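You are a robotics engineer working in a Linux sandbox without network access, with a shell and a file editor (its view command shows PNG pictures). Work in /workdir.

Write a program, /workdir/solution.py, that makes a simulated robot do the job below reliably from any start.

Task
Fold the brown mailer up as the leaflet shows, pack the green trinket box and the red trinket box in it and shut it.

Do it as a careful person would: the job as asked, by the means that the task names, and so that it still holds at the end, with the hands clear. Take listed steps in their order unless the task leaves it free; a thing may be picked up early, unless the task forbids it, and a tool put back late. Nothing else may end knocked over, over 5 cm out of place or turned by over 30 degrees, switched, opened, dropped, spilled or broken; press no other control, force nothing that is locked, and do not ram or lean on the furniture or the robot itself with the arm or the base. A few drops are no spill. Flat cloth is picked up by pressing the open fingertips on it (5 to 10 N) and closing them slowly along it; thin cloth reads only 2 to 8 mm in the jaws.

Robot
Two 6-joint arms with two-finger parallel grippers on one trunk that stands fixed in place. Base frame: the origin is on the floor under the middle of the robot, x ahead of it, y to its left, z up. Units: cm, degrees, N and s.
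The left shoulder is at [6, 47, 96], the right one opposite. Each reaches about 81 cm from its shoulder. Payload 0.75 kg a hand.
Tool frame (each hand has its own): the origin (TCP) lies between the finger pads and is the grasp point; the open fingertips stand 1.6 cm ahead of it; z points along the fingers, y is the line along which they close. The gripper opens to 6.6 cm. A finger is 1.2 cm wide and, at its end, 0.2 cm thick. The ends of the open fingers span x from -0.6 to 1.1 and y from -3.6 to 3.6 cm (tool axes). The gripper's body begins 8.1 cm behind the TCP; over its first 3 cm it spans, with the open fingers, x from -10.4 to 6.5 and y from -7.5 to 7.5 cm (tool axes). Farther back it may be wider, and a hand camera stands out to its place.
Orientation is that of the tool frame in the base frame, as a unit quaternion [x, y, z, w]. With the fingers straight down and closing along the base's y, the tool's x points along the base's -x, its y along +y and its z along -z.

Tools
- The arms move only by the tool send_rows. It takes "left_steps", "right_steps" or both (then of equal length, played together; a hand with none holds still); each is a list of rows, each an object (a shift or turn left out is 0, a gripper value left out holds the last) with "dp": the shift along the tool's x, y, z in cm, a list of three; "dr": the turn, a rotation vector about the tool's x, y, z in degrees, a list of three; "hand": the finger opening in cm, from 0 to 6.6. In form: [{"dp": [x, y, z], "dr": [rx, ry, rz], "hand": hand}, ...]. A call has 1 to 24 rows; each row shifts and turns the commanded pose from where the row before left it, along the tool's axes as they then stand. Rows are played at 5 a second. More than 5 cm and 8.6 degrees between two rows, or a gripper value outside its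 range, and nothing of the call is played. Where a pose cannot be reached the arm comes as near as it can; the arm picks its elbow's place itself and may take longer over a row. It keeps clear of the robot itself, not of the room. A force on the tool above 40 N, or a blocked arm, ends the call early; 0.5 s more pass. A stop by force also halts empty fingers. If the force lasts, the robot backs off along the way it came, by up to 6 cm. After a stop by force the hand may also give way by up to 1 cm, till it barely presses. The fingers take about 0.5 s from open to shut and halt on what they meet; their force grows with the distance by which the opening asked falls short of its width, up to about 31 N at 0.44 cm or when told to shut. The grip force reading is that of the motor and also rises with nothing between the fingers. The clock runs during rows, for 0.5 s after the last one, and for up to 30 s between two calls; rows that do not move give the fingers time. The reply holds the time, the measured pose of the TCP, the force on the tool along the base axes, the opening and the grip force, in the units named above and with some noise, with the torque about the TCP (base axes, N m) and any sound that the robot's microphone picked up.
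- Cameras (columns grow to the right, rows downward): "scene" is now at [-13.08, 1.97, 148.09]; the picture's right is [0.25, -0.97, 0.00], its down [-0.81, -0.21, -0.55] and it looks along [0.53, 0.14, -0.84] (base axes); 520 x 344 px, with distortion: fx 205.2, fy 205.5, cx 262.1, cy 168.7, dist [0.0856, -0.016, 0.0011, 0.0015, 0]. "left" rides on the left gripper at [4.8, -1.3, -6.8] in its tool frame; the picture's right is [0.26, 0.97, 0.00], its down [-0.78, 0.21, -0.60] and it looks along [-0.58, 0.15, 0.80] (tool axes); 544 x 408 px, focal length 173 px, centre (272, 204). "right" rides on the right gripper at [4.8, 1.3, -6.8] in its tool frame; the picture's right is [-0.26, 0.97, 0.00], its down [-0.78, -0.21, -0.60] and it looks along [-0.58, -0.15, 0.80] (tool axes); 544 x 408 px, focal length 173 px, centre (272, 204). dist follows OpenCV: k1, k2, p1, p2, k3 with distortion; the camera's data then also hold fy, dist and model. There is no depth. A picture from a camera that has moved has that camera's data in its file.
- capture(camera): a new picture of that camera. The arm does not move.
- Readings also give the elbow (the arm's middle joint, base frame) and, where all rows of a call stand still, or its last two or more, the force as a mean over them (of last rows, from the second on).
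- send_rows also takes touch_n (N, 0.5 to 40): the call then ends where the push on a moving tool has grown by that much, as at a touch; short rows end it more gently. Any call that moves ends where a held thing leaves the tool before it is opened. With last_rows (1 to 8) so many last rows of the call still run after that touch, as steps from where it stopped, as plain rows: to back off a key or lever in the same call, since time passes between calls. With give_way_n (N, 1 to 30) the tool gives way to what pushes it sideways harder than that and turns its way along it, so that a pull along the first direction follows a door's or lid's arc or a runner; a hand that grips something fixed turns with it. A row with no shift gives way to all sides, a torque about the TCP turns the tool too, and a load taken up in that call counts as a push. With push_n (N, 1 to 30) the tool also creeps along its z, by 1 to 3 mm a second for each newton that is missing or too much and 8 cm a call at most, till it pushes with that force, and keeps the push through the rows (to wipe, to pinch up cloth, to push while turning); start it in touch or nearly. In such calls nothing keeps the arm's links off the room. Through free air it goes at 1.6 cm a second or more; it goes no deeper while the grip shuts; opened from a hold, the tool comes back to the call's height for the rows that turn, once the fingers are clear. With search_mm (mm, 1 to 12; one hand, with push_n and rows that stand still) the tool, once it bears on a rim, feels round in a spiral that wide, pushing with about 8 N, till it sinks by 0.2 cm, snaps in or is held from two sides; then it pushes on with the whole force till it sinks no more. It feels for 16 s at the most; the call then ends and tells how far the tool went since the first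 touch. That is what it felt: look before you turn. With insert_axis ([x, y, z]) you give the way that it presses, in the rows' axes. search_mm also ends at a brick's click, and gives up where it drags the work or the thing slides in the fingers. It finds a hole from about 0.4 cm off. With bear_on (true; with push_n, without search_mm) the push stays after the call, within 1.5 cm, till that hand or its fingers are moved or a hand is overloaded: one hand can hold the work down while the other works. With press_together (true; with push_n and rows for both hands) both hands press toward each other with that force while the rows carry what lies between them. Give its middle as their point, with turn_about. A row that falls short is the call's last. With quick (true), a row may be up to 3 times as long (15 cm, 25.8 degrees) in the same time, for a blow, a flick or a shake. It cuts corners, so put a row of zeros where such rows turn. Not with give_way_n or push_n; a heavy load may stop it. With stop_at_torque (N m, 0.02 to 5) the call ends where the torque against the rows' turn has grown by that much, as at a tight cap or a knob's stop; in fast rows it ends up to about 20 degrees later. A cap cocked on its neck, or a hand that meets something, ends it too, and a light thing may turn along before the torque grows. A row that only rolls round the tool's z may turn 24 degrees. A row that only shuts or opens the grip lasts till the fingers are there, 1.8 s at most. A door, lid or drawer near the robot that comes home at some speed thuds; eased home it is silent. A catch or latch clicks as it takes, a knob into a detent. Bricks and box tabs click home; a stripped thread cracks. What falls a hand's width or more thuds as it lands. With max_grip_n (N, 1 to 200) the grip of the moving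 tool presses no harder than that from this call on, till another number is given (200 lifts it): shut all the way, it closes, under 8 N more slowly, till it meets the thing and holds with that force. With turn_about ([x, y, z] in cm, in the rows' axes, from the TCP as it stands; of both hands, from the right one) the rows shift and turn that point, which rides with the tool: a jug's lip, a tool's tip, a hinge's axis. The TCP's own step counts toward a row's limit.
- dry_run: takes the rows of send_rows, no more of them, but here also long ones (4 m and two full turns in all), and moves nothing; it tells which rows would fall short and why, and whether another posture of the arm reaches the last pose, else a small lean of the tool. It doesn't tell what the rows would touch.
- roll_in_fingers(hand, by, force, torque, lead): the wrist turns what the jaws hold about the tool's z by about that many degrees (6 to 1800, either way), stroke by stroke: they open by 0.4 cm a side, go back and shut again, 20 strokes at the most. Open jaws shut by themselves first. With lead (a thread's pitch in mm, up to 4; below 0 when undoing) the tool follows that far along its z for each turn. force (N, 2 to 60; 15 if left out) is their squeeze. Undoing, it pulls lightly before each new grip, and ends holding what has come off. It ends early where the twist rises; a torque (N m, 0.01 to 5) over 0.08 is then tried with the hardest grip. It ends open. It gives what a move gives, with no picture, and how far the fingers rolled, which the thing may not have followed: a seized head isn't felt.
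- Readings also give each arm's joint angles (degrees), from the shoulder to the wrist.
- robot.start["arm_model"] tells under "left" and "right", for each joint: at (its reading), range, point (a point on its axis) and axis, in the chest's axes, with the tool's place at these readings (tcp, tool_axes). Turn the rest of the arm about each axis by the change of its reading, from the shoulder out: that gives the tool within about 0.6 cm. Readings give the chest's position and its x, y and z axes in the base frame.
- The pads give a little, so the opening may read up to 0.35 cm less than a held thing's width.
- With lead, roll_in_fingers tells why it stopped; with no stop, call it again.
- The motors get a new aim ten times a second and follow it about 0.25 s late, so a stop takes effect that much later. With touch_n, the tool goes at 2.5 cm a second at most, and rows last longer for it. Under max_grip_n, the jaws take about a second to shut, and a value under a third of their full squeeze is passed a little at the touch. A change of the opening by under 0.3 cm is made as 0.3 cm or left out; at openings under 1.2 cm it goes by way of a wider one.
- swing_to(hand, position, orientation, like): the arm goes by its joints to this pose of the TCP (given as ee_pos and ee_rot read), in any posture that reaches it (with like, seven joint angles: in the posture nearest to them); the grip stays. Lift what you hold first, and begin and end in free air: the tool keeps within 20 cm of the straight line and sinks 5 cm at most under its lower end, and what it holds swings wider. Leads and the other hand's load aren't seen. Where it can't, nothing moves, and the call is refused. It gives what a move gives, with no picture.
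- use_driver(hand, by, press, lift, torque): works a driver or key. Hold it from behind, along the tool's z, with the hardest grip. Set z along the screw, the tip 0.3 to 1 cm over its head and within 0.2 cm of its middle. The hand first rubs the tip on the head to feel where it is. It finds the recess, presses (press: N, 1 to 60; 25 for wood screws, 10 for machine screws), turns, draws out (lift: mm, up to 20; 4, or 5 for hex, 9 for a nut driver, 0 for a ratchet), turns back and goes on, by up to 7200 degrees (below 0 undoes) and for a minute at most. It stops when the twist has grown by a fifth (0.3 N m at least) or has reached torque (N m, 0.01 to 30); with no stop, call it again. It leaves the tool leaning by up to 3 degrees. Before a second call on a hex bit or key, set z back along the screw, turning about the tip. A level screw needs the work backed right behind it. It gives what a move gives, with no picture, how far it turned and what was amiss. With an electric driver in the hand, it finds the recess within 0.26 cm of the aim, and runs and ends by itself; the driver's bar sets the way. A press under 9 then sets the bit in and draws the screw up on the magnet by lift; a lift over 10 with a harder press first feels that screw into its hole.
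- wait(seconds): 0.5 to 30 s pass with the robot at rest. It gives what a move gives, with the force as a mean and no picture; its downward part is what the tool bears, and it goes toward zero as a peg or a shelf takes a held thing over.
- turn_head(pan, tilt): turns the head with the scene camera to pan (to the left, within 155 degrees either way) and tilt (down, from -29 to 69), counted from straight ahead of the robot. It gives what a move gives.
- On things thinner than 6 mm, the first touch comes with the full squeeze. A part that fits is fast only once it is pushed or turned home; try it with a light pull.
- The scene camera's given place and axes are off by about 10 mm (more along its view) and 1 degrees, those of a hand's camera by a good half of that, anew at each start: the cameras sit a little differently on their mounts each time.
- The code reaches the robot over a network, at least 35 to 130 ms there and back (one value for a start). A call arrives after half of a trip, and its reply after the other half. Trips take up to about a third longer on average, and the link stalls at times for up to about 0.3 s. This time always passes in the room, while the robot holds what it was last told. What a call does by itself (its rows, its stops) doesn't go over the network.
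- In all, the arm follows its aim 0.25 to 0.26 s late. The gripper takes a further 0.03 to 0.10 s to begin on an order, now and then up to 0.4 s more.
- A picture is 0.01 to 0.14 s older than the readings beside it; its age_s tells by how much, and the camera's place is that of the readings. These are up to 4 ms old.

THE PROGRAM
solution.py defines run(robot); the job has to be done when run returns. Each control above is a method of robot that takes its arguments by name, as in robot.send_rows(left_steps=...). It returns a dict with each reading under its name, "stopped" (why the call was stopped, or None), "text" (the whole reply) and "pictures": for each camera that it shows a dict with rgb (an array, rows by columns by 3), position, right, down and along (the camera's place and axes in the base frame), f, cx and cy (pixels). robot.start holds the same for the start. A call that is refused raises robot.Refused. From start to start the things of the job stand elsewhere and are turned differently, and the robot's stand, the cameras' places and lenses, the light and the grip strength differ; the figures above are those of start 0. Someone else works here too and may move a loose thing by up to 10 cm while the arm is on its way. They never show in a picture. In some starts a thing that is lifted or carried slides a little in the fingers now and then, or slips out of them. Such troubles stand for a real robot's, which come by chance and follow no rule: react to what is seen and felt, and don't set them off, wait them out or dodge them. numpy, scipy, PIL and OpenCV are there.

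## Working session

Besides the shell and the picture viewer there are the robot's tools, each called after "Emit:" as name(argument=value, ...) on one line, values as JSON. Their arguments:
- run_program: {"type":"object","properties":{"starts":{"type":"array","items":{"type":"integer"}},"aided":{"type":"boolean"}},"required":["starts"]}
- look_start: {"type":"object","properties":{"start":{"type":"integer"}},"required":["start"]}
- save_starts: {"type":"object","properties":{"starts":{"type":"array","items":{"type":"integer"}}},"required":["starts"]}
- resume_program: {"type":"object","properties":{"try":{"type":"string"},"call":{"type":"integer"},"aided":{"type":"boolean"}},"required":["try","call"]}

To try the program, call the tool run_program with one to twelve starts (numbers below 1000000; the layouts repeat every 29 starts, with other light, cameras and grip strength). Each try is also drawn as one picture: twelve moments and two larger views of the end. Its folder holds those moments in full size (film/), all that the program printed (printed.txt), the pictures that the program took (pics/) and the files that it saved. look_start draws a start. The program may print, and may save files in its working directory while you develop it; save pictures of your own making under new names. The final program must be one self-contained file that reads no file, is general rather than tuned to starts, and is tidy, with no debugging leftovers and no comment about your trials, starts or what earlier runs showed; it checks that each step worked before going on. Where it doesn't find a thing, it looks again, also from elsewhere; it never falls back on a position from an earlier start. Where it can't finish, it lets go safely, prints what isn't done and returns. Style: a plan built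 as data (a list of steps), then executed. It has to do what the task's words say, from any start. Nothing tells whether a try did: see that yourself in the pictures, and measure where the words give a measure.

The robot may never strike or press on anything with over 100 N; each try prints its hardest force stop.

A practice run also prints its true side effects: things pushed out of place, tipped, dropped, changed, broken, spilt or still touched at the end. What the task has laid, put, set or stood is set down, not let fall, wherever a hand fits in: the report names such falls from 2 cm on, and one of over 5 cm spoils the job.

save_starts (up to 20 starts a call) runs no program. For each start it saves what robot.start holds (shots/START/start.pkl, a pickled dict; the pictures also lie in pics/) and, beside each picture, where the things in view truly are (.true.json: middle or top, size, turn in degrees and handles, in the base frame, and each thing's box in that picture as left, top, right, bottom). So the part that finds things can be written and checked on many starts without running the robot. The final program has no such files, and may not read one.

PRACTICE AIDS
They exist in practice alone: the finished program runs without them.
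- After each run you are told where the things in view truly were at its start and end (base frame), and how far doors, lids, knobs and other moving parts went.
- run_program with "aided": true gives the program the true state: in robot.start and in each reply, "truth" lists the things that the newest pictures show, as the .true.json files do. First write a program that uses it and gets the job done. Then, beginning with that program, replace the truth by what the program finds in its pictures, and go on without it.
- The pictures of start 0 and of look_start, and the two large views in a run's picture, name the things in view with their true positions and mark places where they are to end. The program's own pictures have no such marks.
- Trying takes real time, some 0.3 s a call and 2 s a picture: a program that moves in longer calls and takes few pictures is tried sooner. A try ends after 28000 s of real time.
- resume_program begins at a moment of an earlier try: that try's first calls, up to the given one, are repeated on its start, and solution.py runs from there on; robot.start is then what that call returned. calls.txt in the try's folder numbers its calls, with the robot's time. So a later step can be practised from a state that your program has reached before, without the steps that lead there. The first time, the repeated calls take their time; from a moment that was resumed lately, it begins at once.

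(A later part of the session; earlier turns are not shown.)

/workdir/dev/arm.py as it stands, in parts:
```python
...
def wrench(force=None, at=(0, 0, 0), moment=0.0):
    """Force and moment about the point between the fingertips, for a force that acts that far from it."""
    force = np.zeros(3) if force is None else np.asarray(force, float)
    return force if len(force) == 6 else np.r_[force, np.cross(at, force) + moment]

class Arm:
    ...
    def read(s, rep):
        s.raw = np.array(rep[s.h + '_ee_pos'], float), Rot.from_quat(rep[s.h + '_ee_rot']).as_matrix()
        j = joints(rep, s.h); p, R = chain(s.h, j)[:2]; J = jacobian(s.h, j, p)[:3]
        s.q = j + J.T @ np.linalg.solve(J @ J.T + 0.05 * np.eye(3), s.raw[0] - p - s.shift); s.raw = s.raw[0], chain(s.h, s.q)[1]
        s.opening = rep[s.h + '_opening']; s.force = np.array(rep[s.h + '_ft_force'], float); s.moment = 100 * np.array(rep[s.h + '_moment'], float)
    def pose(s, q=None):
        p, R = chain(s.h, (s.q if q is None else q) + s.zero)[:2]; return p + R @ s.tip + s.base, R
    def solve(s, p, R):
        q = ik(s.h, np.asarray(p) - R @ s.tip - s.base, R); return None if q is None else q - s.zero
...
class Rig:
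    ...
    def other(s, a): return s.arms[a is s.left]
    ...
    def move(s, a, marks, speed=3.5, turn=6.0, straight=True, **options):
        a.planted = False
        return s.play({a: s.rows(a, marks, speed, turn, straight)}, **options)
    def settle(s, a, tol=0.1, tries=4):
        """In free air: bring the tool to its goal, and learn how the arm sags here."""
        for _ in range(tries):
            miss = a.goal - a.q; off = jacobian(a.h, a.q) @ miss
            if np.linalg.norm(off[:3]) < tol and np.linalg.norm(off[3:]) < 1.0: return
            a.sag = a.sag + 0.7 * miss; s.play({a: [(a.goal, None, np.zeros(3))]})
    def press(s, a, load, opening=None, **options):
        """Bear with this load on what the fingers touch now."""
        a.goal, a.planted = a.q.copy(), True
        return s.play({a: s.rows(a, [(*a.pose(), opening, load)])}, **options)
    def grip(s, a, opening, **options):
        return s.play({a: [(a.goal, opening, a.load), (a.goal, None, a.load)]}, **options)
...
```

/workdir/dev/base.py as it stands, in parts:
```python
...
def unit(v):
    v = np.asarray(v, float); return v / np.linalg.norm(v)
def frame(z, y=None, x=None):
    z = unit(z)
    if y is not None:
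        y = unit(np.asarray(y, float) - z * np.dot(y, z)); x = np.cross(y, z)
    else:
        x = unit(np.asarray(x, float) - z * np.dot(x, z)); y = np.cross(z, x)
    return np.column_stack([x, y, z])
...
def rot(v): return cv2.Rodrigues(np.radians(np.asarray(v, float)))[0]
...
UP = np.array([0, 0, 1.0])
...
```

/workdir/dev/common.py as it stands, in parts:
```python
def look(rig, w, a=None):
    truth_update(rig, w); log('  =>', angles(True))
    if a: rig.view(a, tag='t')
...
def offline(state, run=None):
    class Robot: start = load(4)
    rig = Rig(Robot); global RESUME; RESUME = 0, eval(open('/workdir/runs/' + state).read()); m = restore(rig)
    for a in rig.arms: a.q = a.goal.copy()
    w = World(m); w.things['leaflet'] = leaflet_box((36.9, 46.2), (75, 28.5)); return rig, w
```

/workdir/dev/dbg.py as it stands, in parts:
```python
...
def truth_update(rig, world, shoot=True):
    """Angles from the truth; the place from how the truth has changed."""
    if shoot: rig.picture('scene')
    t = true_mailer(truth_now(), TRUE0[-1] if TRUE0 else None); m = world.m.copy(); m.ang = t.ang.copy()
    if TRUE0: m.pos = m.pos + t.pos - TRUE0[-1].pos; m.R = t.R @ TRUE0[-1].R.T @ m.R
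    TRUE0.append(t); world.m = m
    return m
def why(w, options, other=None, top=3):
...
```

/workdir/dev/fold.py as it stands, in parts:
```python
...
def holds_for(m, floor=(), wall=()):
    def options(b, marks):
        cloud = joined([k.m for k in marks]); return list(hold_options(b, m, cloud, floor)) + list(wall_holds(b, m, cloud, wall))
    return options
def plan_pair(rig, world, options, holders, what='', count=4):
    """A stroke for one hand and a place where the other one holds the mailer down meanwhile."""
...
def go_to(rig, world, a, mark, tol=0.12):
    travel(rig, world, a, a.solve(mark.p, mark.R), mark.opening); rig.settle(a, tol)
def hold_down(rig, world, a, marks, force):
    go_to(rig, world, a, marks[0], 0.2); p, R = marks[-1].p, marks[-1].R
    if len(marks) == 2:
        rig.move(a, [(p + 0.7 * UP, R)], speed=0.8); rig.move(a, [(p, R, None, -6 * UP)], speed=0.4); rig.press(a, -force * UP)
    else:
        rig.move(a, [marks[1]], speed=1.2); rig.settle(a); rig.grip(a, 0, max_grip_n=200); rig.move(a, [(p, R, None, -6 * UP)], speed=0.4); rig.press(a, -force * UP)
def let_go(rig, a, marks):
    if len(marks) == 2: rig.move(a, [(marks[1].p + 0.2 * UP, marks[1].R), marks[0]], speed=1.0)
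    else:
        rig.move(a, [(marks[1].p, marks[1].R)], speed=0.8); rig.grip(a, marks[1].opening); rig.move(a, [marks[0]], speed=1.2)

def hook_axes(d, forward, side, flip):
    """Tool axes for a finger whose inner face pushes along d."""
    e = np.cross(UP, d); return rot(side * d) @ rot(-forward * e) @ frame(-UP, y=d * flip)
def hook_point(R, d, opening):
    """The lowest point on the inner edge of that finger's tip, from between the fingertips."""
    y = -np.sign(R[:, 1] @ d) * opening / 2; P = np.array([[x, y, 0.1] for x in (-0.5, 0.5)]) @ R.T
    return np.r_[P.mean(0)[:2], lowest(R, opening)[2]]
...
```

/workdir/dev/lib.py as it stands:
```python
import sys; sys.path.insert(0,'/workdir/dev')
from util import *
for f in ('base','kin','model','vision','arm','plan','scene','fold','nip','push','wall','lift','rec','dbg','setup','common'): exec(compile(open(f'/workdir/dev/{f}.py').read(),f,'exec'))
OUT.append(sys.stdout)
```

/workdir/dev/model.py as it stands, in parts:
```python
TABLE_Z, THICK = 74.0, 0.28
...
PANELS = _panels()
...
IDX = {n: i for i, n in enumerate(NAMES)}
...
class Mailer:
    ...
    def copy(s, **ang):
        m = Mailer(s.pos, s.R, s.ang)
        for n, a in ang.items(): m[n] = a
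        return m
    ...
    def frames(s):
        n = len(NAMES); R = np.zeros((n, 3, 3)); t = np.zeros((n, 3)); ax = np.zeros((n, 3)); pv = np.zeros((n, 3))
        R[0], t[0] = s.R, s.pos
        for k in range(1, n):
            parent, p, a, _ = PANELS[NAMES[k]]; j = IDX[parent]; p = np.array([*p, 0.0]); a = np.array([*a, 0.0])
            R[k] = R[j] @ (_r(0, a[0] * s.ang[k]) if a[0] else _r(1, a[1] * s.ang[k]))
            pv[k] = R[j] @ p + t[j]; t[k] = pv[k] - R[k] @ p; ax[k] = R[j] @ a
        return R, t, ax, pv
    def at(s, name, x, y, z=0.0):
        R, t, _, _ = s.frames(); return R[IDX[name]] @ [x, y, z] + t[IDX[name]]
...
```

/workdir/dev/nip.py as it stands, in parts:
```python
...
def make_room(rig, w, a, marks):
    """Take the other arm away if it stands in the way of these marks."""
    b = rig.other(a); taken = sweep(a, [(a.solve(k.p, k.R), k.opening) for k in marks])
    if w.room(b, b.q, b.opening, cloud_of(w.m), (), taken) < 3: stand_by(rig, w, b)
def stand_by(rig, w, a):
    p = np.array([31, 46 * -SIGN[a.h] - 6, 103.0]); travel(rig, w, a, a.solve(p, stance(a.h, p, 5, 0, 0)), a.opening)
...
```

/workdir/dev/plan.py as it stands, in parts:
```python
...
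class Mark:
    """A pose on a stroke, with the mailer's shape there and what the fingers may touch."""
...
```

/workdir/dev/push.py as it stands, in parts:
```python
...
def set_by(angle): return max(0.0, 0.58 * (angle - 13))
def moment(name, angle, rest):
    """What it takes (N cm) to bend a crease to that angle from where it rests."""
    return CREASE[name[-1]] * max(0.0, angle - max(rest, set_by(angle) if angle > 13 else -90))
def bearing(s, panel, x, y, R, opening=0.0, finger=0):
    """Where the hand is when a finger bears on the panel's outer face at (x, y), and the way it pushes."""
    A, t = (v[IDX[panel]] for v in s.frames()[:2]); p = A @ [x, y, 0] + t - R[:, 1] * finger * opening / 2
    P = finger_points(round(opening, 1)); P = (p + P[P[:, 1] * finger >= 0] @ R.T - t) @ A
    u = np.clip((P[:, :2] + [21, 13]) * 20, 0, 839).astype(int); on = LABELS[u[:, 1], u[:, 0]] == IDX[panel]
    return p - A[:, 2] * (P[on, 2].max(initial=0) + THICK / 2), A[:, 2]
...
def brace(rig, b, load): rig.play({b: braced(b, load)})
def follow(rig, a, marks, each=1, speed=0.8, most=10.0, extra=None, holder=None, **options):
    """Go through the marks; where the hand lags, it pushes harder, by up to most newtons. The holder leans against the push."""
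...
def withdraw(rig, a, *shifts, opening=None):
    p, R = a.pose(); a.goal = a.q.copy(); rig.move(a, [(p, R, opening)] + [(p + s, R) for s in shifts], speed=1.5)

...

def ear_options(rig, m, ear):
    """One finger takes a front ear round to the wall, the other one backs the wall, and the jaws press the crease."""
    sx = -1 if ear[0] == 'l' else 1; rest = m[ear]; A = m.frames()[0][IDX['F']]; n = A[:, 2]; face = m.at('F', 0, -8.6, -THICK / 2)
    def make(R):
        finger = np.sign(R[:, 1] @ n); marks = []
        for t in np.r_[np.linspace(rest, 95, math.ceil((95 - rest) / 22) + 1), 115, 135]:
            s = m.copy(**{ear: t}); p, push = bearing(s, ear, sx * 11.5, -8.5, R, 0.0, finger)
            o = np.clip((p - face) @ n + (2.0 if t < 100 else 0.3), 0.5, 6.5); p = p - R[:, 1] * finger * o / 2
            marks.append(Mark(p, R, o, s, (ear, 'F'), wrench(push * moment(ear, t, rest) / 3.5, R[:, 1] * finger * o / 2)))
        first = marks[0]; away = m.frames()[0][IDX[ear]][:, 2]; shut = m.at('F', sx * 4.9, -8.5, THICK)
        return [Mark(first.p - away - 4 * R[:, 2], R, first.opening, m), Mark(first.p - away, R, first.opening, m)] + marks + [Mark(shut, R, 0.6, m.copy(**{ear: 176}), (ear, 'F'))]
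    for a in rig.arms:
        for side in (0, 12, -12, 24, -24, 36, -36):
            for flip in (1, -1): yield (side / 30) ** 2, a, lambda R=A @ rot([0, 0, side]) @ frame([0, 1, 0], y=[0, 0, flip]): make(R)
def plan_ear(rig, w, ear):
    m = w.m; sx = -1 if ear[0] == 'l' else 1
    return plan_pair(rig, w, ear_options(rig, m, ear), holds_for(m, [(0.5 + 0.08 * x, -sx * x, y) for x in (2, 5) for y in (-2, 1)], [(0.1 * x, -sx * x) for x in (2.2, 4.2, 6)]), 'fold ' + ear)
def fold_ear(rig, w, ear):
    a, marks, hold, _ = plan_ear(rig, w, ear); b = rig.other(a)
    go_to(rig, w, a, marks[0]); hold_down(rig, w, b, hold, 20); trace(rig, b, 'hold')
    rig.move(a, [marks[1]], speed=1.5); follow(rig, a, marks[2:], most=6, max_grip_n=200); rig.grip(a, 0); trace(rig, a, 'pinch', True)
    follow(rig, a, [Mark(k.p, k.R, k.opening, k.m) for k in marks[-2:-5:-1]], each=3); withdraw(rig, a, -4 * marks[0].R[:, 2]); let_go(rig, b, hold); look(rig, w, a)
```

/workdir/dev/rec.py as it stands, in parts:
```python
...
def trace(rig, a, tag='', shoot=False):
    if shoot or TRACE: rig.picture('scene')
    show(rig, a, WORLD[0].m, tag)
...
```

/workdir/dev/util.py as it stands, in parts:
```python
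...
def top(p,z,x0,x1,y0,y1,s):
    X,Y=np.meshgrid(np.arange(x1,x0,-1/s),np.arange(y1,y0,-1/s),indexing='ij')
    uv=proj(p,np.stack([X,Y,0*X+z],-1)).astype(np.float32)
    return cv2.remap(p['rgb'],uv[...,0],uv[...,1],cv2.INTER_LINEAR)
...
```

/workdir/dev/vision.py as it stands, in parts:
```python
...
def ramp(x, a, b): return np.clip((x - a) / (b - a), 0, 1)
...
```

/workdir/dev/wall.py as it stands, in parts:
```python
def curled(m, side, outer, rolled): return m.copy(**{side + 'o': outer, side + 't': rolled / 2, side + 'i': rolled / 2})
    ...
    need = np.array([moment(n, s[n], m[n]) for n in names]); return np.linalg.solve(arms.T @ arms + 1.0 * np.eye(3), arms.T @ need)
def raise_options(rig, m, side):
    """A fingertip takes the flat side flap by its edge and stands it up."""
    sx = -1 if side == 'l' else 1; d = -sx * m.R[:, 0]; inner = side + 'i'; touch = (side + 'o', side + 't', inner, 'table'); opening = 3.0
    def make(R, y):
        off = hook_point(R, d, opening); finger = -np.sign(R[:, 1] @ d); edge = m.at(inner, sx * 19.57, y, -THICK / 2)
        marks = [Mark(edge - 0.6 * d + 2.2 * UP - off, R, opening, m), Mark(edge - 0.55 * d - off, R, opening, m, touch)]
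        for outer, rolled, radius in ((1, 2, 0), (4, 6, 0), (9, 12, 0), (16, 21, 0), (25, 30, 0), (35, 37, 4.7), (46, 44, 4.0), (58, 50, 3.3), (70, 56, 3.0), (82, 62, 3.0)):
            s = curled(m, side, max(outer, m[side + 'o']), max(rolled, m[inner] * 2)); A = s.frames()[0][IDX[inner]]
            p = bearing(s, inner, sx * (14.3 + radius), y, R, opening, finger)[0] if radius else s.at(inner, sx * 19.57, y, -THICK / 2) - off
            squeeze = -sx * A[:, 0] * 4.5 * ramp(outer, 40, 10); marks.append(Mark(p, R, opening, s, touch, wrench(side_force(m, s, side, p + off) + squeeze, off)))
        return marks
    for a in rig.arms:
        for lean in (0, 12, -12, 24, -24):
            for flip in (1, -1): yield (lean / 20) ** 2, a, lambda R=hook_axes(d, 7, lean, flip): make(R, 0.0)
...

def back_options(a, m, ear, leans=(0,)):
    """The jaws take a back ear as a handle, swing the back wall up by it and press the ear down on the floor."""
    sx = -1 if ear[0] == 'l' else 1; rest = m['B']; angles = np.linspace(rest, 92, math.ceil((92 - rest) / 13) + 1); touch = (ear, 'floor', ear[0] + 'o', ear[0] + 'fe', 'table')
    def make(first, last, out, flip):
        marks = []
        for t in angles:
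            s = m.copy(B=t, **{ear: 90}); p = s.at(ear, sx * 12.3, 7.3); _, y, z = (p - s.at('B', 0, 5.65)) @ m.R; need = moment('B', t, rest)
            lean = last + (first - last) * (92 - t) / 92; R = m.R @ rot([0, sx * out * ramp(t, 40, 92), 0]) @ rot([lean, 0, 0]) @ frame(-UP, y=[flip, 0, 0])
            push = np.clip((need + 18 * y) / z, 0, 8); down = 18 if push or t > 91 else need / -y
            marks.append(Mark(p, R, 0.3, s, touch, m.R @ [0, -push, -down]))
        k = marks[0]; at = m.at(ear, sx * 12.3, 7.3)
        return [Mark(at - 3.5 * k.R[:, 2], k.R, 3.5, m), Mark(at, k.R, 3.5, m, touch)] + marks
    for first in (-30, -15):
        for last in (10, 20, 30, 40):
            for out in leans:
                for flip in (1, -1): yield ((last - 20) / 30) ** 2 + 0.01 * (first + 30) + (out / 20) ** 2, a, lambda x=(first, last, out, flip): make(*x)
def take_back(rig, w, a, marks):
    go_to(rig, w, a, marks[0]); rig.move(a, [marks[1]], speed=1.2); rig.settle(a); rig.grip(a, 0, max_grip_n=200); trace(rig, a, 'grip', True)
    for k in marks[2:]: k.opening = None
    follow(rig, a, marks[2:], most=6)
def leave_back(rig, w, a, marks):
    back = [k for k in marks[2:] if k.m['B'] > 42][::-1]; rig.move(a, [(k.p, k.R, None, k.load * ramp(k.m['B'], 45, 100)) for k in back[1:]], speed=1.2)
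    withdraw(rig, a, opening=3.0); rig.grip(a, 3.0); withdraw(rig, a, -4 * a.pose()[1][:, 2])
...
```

```bash
cd /workdir && cat runs/027_start4/out.txt; ls runs/027_start4 | grep state
```

```text
plan carry left cost 0.24 gap 1.00 z [ 0.    0.05 -1.  ] x [-1. -0.  0.]
grip l185 [-2.4 -5.9 3.5] e[0 -1 0] F[2 0 1] o0.2 g33 F=87 lfe=-34 rfe=-34 |33.4 13.0 -63
  => F=87 lfe=-34 rfe=-34 |35.1 7.4 -71
plan lift lbe left cost 4.00 gaps 0.03 0.61 z [ 0.1  0.  -1. ] x [ 0. -1.  0.] hold [6.5  4.   0.41] [-0.3   0.36 -0.88]
hold r200 [6.5 4.0 0.4] e[0 0 -1] F[-2 2 16] o0.0 g26 
land l208 [-10.9 7.8 0.4] e[0 -1 0] F[-1 -2 1] o6.0 g0 
squeeze l211 [-11.3 7.7 0.3] e[-2 0 0] F[-7 1 0] o3.7 g3 
up 5 l213 [-11.4 7.8 0.7] e[0 -1 -1] F[0 3 -2] o3.7 g3 lbe=4
up 11 l215 [-11.3 7.8 1.3] e[0 -1 0] F[-2 2 -3] o3.7 g2 lbe=11
up 18 l217 [-11.3 7.8 1.9] e[-2 -1 0] F[-4 1 -2] o3.4 g2 lbe=18
up 26 l219 [-11.0 7.8 2.6] e[-2 -1 0] F[-4 1 -2] o3.3 g2 lbe=26
up 35 l221 [-10.6 7.8 3.3] e[-2 -1 0] F[-4 0 -1] o3.3 g2 lbe=36
follow x[0 0 0] l223 [-10.5 7.8 3.4] e[-5 -1 0] F[-10 -2 6] o3.4 g4 
follow x[2 1 -1] l225 [-10.1 7.9 3.7] e[-9 0 -1] F[-15 -5 8] o3.4 g5 lbe=42 |35.3 7.5 -72
follow x[4 1 -2] l227 [-8.1 8.2 5.1] e[-1 3 11] F[-14 -4 21] o3.4 g5 lbe=68 |35.4 7.5 -73
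follow x[3 1 -4] l229 [-5.2 8.0 5.6] e[16 1 17] F[0 0 16] o3.2 g0 lbe=102
follow x[0 0 -5] l231 [-4.3 8.0 5.3] e[15 1 14] F[2 2 15] o3.2 g0 lbe=111
follow x[-2 -1 -4] l233 [-3.5 8.0 4.9] e[15 1 12] F[5 2 13] o3.1 g0 lbe=122
follow x[-3 -1 -4] l235 [-4.2 7.4 2.8] e[0 -5 -4] F[-1 0 2] o3.3 g0 lbe=131
follow x[-4 0 -2] l237 [-4.1 7.5 1.8] e[-6 -4 -8] F[-5 -2 2] o3.3 g0 lbe=146
follow x[-2 1 0] l239 [-3.8 7.7 1.3] e[-7 -2 -8] F[-5 -2 2] o3.3 g1 lbe=161
follow x[-1 1 2] l241 [-3.3 7.9 0.9] e[-4 0 -5] F[-5 -2 2] o3.3 g0 lbe=172
follow x[0 0 0] l243 [-6.8 7.8 3.9] e[1 -1 -1] F[5 2 -2] o3.3 g0 lbe=88
  => F=87 lbe=88 rfe=-34 |35.4 7.5 -73
plan lift rbe right cost 7.27 gaps -0.01 0.34 z [-0.1   0.34 -0.94] x [-0.    0.94  0.34] hold [-6.5   4.    0.47] [ 0.65  0.14 -0.74]
hold l254 [-6.5 4.1 0.6] e[0 1 0] F[0 0 17] o0.0 g26  |35.5 7.3 -73
land r260 [10.9 7.7 0.5] e[0 -1 -1] F[1 -4 3] o6.0 g0 
squeeze r263 [12.1 8.2 0.4] e[1 0 1] F[7 -2 1] o2.5 g5  |35.6 7.3 -72
up 5 r265 [12.1 8.0 0.5] e[1 2 -3] F[0 8 -2] o2.4 g2 rbe=2 |35.5 7.4 -73
up 11 r267 [12.2 7.8 0.9] e[1 0 -4] F[3 4 -3] o2.4 g1 rbe=6
follow x[0 0 0] r269 [9.4 7.0 2.8] e[-11 -9 -6] F[1 1 -2] o2.7 g0 rbe=0
follow x[1 0 2] r271 [9.1 7.7 3.9] e[-5 -1 2] F[4 -6 1] o2.7 g0 
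follow x[2 0 1] r273 [8.2 7.8 4.1] e[-2 0 1] F[5 -6 0] o2.7 g0 
follow x[2 0 1] r275 [6.7 7.6 4.0] e[-5 -3 1] F[4 -5 0] o2.7 g0 
follow x[3 0 1] r277 [6.0 7.6 3.7] e[-3 -2 -2] F[4 -6 1] o2.7 g0 
follow x[4 0 2] r279 [5.3 7.6 3.4] e[-1 -2 -3] F[5 -6 1] o2.7 g0 
follow x[4 0 2] r281 [4.7 7.7 2.7] e[1 -2 -5] F[5 -6 1] o2.7 g0 
follow x[4 0 3] r283 [4.2 7.8 2.1] e[2 0 -6] F[5 -6 1] o2.7 g0 
follow x[3 -1 4] r285 [3.7 7.8 1.4] e[2 -1 -7] F[6 -6 1] o2.7 g0 
follow x[2 -1 4] r287 [3.7 7.7 0.7] e[4 -1 -8] F[5 -6 1] o2.7 g0 
follow x[0 0 0] r289 [7.3 7.9 3.4] e[1 0 -4] F[-5 6 -2] o2.7 g0 
  => F=87 lbe=88 lfe=-34 |35.4 7.4 -73
plan lift rbe right cost 7.50 gaps -0.01 -0.00 z [-0.1   0.34 -0.94] x [-0.    0.94  0.34] hold [-4.    8.    0.54] [ 0.14 -0.65 -0.74]
hold l300 [-4.0 7.6 0.7] e[0 0 0] F[1 0 20] o0.0 g25 
land r310 [10.8 7.9 0.6] e[-1 1 0] F[0 0 1] o6.0 g0 
squeeze r313 [11.7 8.2 0.4] e[3 1 -1] F[6 0 0] o3.0 g3 
up 5 r315 [11.7 8.0 0.9] e[0 2 0] F[1 7 -2] o3.0 g2 rbe=5
up 11 r317 [9.4 6.4 1.3] e[-22 -14 -1] F[-1 2 -3] o1.1 g0 rbe=1
  => lbe=88 rfe=-34 |35.5 7.4 -73
state_carried_191.txt
state_lbe_247.txt
state_rbe_321.txt
```

```bash
cd /workdir
cat > dev/lift.py <<'E'

EDGES = {'F': (5.65, 5.32, (-2.6, 2.6, -5.0), 10), 'be': (8.0, 5.35, (7.9,), 5), 'i': (14.3, 5.27, (0.0,), 5)}
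def inward(m, name): return m.R[:, 1] if name == 'F' else m.R[:, 0] * (1 if name[0] == 'l' else -1)
def bending_force(m, s, names, point):
    """The force at a point that holds these creases in the shape s."""
    _, _, axes, pivots = s.frames(); arms = np.array([np.cross(axes[IDX[n]], point - pivots[IDX[n]]) for n in names])
    need = np.array([moment(n, s[n], m[n]) for n in names]); return np.linalg.solve(arms.T @ arms + 1.0 * np.eye(3), arms.T @ need)
def lift_options(rig, m, name, top):
    """The inner face of a finger takes a flap by its edge and carries it round to the angle top."""
    crease, reach, spots, squeeze = EDGES[name if name == 'F' else name[1:]]; sx = -1 if name[0] == 'l' else 1; side = name[0]
    d = inward(m, name); spot = lambda r, y: (y, -crease - r) if name == 'F' else (sx * (crease + r), y); flat = lying(m, name)
    if name[-1] == 'i':
        hinges = side + 'o', side + 't', name; steps = (2, 3), (5, 7), (9, 12), (14, 18), (20, 25), (27, 31), (35, 37), (46, 44), (58, 50), (70, 56), (82, 62)
        shapes = [curled(m, side, o, max(u, m[name] + m[side + 't'])) for o, u in steps if m[side + 'o'] < o <= (20 if flat else top)]
    else:
        hinges = name,; angles = (5, 11, 18, 27, 38) if flat else [t for t in (20, 30, 42, 55, 70, 85, 100, 115, 130, 143, 155) if t < top - 4] + [top]
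        shapes = [m.copy(**{name: t}) for t in angles if t > m[name] + 2]
    def make(R, y):
        finger = -np.sign(R[:, 1] @ d); edge = m.at(name, *spot(reach, y), -THICK / 2); lap = 0 if flat else min(1.3, edge[2] - TABLE_Z - 0.15)
        grab = lambda s: s.at(name, *spot(reach, y), -THICK / 2) + lap * R[:, 2] / -R[2, 2] + 0.095 * lap * d
        start = grab(m) - 0.5 * d - hook_point(R, d, 6.0 if flat else 3.6); start[2] += (TABLE_Z - edge[2]) * flat; touch = (*hinges, 'table')
        marks = [Mark(start - 0.3 * d - 2.5 * R[:, 2], R, 6.0 if flat else 3.6, m), Mark(start, R, 6.0 if flat else 3.6, m, touch)]; off = hook_point(R, d, 3.6)
        for s in shapes:
            slope = sum(s[n] for n in hinges); radius = reach - lap - (1.7 - lap) * ramp(slope, 75, 115); along = unit(s.at(name, *spot(0, y)) - s.at(name, *spot(1, y)))
            p = bearing(s, name, *spot(radius, y), R, 3.6, finger)[0] if slope > 68 else grab(s) - off
            force = bending_force(m, s, hinges, s.at(name, *spot(reach if slope < 68 else radius, y)))
            marks.append(Mark(p, R, 3.6, s, touch, wrench(force + along * max(0, squeeze - force @ d) * (1 if flat else ramp(slope, 70, 10)), off)))
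        return marks
    for k, y in enumerate(spots):
        for a in rig.arms:
            for lean in (0, 5, -5, 10, -10) if flat else (0, 10, -10, 20, -20):
                for flip in (1, -1): yield 0.2 * k + (lean / (8 if flat else 20)) ** 2, a, lambda R=hook_axes(d, 5.5 if flat else 12, lean, flip), y=y: make(R, y)
def lying(m, name):
    crease, reach = EDGES[name if name == 'F' else name[1:]][:2]
    return m.at(name, *((3, -crease - reach) if name == 'F' else ((crease + reach) * (-1 if name[0] == 'l' else 1), 7.9 * (name[-1] == 'e'))))[2] < TABLE_Z + 0.85
def plan_lift(rig, w, name, top):
    m = w.m; sx = -1 if name[0] == 'l' else 1
    if name == 'F': holds = holds_for(m, [(0.05 * abs(x - 3) + 0.1 * abs(y), x, y) for x in (1, 4, 6.5) for y in (-1, 1.5)])
    elif name[-1] == 'e': holds = holds_for(m, [(0.05 * x + 0.1 * (8 - y), -sx * x, y) for x in (1, 4, 6.5) for y in (8, 4)])
    else: holds = holds_for(m, [(0.1 * (x + 3), -sx * x, y) for x in (-1, 1, 3) for y in (-1.5, 0.5)], [(0.6 + 0.1 * x, -sx * x) for x in (2.2, 4)])
    return plan_pair(rig, w, lift_options(rig, m, name, top), holds, 'lift ' + name)
def pry(rig, a, b, marks, d, squeeze):
    """The gripper's own force limit keeps the finger against the card's edge while the arm lifts it."""
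    k = marks[1]; rig.move(a, [(k.p + 0.6 * UP, k.R)], speed=1.0); rig.settle(a); rig.move(a, [(k.p, k.R, None, -UP)], speed=0.3); trace(rig, a, 'land')
    rise = min(0.2, (a.pose()[0] - k.p) @ UP) * UP; rig.press(a, 0 * UP, 0, max_grip_n=1.5); brace(rig, b, squeeze * d)
    rig.press(a, squeeze * d, 0, max_grip_n=squeeze / 2); trace(rig, a, 'squeeze'); shift = rise + ((a.pose()[0] - k.p) @ d + 0.7) * d
    for k in marks[2:]:
        if a.opening < 1.6: break
        rig.move(a, [(k.p + shift, k.R, None, k.load)], speed=0.4); trace(rig, a, 'pry', True)
    brace(rig, b, 0 * d); withdraw(rig, a, -0.8 * d, -0.8 * d + 3 * UP, opening=5.0)
def lift(rig, w, name, top):
    m = w.m; a, marks, hold, _ = plan_lift(rig, w, name, top); b = rig.other(a); make_room(rig, w, b, hold); d = inward(m, name)
    hold_down(rig, w, b, hold, 22); trace(rig, b, 'hold'); go_to(rig, w, a, marks[0])
    if lying(m, name): pry(rig, a, b, marks, d, EDGES[name if name == 'F' else name[1:]][3])
    else:
        rig.move(a, [marks[1]], speed=1.0); rig.settle(a); k = marks[1]; first = Mark(k.p + 0.55 * d, k.R, k.opening, m, (), marks[2].load * [1, 1, 0, 0, 0, 0])
        follow(rig, a, [first] + marks[2:], most=5, holder=b)
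        back = [k for k in marks[-2:1:-1] if k.m[name[0] + 'o' if name[-1] == 'i' else name] > set_by(top) - 14]
        follow(rig, a, [Mark(k.p, k.R, k.opening, k.m, (), k.load * ramp(-i, 1 - len(back), 1)) for i, k in enumerate(back)], each=9, speed=1.5, holder=b)
        withdraw(rig, a, -1.0 * d, -1.0 * d + 5 * UP)
    let_go(rig, b, hold); look(rig, w, a)
E
python3 - <<'E'
s=open('/workdir/dev/fold.py').read()
s=s.replace("rig.press(a, -force * UP)","bear_down(rig, a, force)")
s=s.replace("def hold_down(","""def bear_down(rig, a, force):
    load = force
    for _ in range(3):
        rig.press(a, -load * UP)
        if abs(a.force[2] - force) < 3: break
        load = min(force + 10, load + 0.8 * (force - a.force[2]))
def hold_down(""")
open('/workdir/dev/fold.py','w').write(s)
s=open('/workdir/dev/push.py').read()
a=s.index("def ear_options")
s=s[:a]+'''def ear_options(rig, m, ear):
    """One finger takes an ear round to its wall, the other one backs the wall, and the jaws press the crease."""
    sx = -1 if ear[0] == 'l' else 1; wall = PANELS[ear][0]; sy = -1 if wall == 'F' else 1; rest = m[ear]
    A = m.frames()[0][IDX[wall]]; n = A[:, 2]; face = m.at(wall, 0, sy * 8.6, -THICK / 2)
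    def make(R, high):
        finger = np.sign(R[:, 1] @ n); marks = []
        for t in np.r_[np.linspace(rest, 95, math.ceil((95 - rest) / 20) + 1), 115, 135]:
            s = m.copy(**{ear: t}); p, push = bearing(s, ear, sx * 11.5, sy * high, R, 0.0, finger)
            o = np.clip((p - face) @ n + (2.0 if t < 100 else 0.3), 0.5, 6.5); p = p - R[:, 1] * finger * o / 2
            marks.append(Mark(p, R, o, s, (ear, wall), wrench(push * moment(ear, t, rest) / 3.5, R[:, 1] * finger * o / 2)))
        first = marks[0]; away = m.frames()[0][IDX[ear]][:, 2]; shut = m.at(wall, sx * 4.9, sy * high, THICK)
        return [Mark(first.p - away - 4 * R[:, 2], R, first.opening, m), Mark(first.p - away, R, first.opening, m)] + marks + [Mark(shut, R, 0.6, m.copy(**{ear: 176}), (ear, wall))]
    for a in rig.arms:
        for side in (0, 12, -12, 24, -24, 36, -36) if wall == 'F' else (54, 58, 62, 66, 70):
            for high in (8.5,) if wall == 'F' else (8.4, 9.0):
                for flip in (1, -1): yield (side / 30) ** 2 * (wall == 'F'), a, lambda R=A @ rot([0, 0, -sx * sy * side]) @ frame([0, -sy, 0], y=[0, 0, flip]), high=high: make(R, high)
def plan_ear(rig, w, ear):
    m = w.m; sx = -1 if ear[0] == 'l' else 1; far = 'lbe' if sx > 0 else 'rbe'
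    if ear[1] == 'b': return plan_pair(rig, w, ear_options(rig, m.copy(B=92, **{far: 90}), ear), lambda b, marks: list(back_options(b, m, far, (0, 12, 24))), 'fold ' + ear)
    return plan_pair(rig, w, ear_options(rig, m, ear), holds_for(m, [(0.5 + 0.08 * x, -sx * x, y) for x in (2, 5) for y in (-2, 1)], [(0.1 * x, -sx * x) for x in (2.2, 4.2, 6)]), 'fold ' + ear)
def fold_ear(rig, w, ear):
    a, marks, hold, _ = plan_ear(rig, w, ear); b = rig.other(a); make_room(rig, w, b, hold); by_ear = len(hold) > 3
    if by_ear: take_back(rig, w, b, hold); truth_update(rig, w)
    else: hold_down(rig, w, b, hold, 20)
    trace(rig, b, 'hold'); go_to(rig, w, a, marks[0]); rig.move(a, [marks[1]], speed=1.5); follow(rig, a, marks[2:], most=6, max_grip_n=200); rig.grip(a, 0); trace(rig, a, 'pinch', True)
    follow(rig, a, [Mark(k.p, k.R, k.opening, k.m) for k in marks[-2:-6:-1]], each=4); withdraw(rig, a, -5 * marks[0].R[:, 2])
    if by_ear: truth_update(rig, w); stand_by(rig, w, a); leave_back(rig, w, b, hold)
    else: let_go(rig, b, hold)
    look(rig, w, a)
'''
open('/workdir/dev/push.py','w').write(s)
s=open('/workdir/dev/wall.py').read()
a=s.index("def raise_options"); b=s.index("def back_options")
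s=s[:a]+s[b:]
s=s.replace("    follow(rig, a, marks[2:], most=6)\n","    follow(rig, a, marks[2:], most=6); rig.press(a, a.load)\n")
open('/workdir/dev/wall.py','w').write(s)
E
cat > /tmp/a.py <<'E'
exec(open('/workdir/dev/lib.py').read())
rig,w=offline('027_start4/state_lbe_247.txt'); m=w.m; print(m)
why(w,list(ear_options(rig,m.copy(B=92,lbe=90),'rbe')),top=4)
why(w,list(back_options(rig.left,m,'lbe',(0,12,24))))
plan_ear(rig,w,'rbe')
E
python3 /tmp/a.py
```

```text
F=87 lfe=-34 lbe=88 rfe=-34 | [34.59  7.45 74.14] -71.9
   20 reachable; {'l0far': 20}
    right c0.0 s0.2 gap -0.23 mark 10 body-rw z[-0.9 0.0 -0.4] x[0.4 0.0 -0.9]
    right c0.0 s0.4 gap -0.44 mark 8 table z[-0.9 0.0 -0.3] x[0.3 0.0 -0.9]
    right c0.0 s0.2 gap -0.48 mark 10 body-rw z[-0.9 0.0 -0.4] x[0.4 0.0 -0.9]
    right c0.0 s0.0 gap -0.69 mark 10 body-rw z[-0.9 0.0 -0.5] x[0.5 0.0 -0.9]
   36 reachable; {'l10q4': 4, 'l9q4': 4, 'l10q5': 4}
    left c0.5 s0.1 gap 0.34 mark 10 body-lw z[0.0 -0.5 -0.9] x[0.0 -0.9 0.5]
    left c0.6 s0.0 gap 0.34 mark 10 body-lw z[0.0 -0.3 -1.0] x[0.0 -1.0 0.3]
    left c0.4 s0.0 gap 0.00 mark 10 body-lfe z[0.0 -0.5 -0.9] x[0.0 -0.9 0.5]
plan fold rbe right cost 5.60 gaps -0.23 0.34 z [-0.91  0.01 -0.41] x [ 0.41  0.03 -0.91] hold [-8.   1.3  1.5] [ 0.18  0.5  -0.85]
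```

```bash
cd /workdir && wc -l dev/*.py && cat build.sh
```

```text
   197 dev/arm.py
    28 dev/base.py
    14 dev/common.py
    67 dev/dbg.py
    23 dev/e1.py
    37 dev/e10.py
    29 dev/e11.py
    17 dev/e12.py
     9 dev/e13.py
     7 dev/e14.py
     7 dev/e15.py
    12 dev/e16.py
    16 dev/e2.py
    28 dev/e3.py
    29 dev/e4.py
     7 dev/e5.py
    30 dev/e6.py
    33 dev/e7.py
    29 dev/e8.py
    36 dev/e9.py
    79 dev/fitfinger.py
    65 dev/fold.py
    25 dev/kin.py
     4 dev/lib.py
    61 dev/lift.py
    77 dev/model.py
    15 dev/mont.py
    81 dev/nip.py
    46 dev/outline.py
   130 dev/plan.py
    74 dev/push.py
    32 dev/rec.py
    23 dev/scene.py
    41 dev/setup.py
    15 dev/t1.py
    22 dev/t2.py
    24 dev/t3.py
    13 dev/t4.py
    10 dev/t5.py
     7 dev/t6.py
    11 dev/t7.py
    18 dev/t8.py
    31 dev/t9.py
    40 dev/util.py
    96 dev/vision.py
    65 dev/wall.py
  1760 total
#!/bin/bash
# usage: build.sh main.py [statefile]
cd /workdir/dev; cat base.py kin.py model.py vision.py arm.py plan.py scene.py fold.py nip.py push.py wall.py lift.py rec.py dbg.py setup.py common.py $EXTRA > ../solution.py
if [ -n "$2" ]; then n=$(basename $2 .txt); echo "RESUME = (${n##*_}, $(cat ../$2))" >> ../solution.py; echo "resume at call ${n##*_}"; fi
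cat $1 >> ../solution.py; python3 -m py_compile ../solution.py
```

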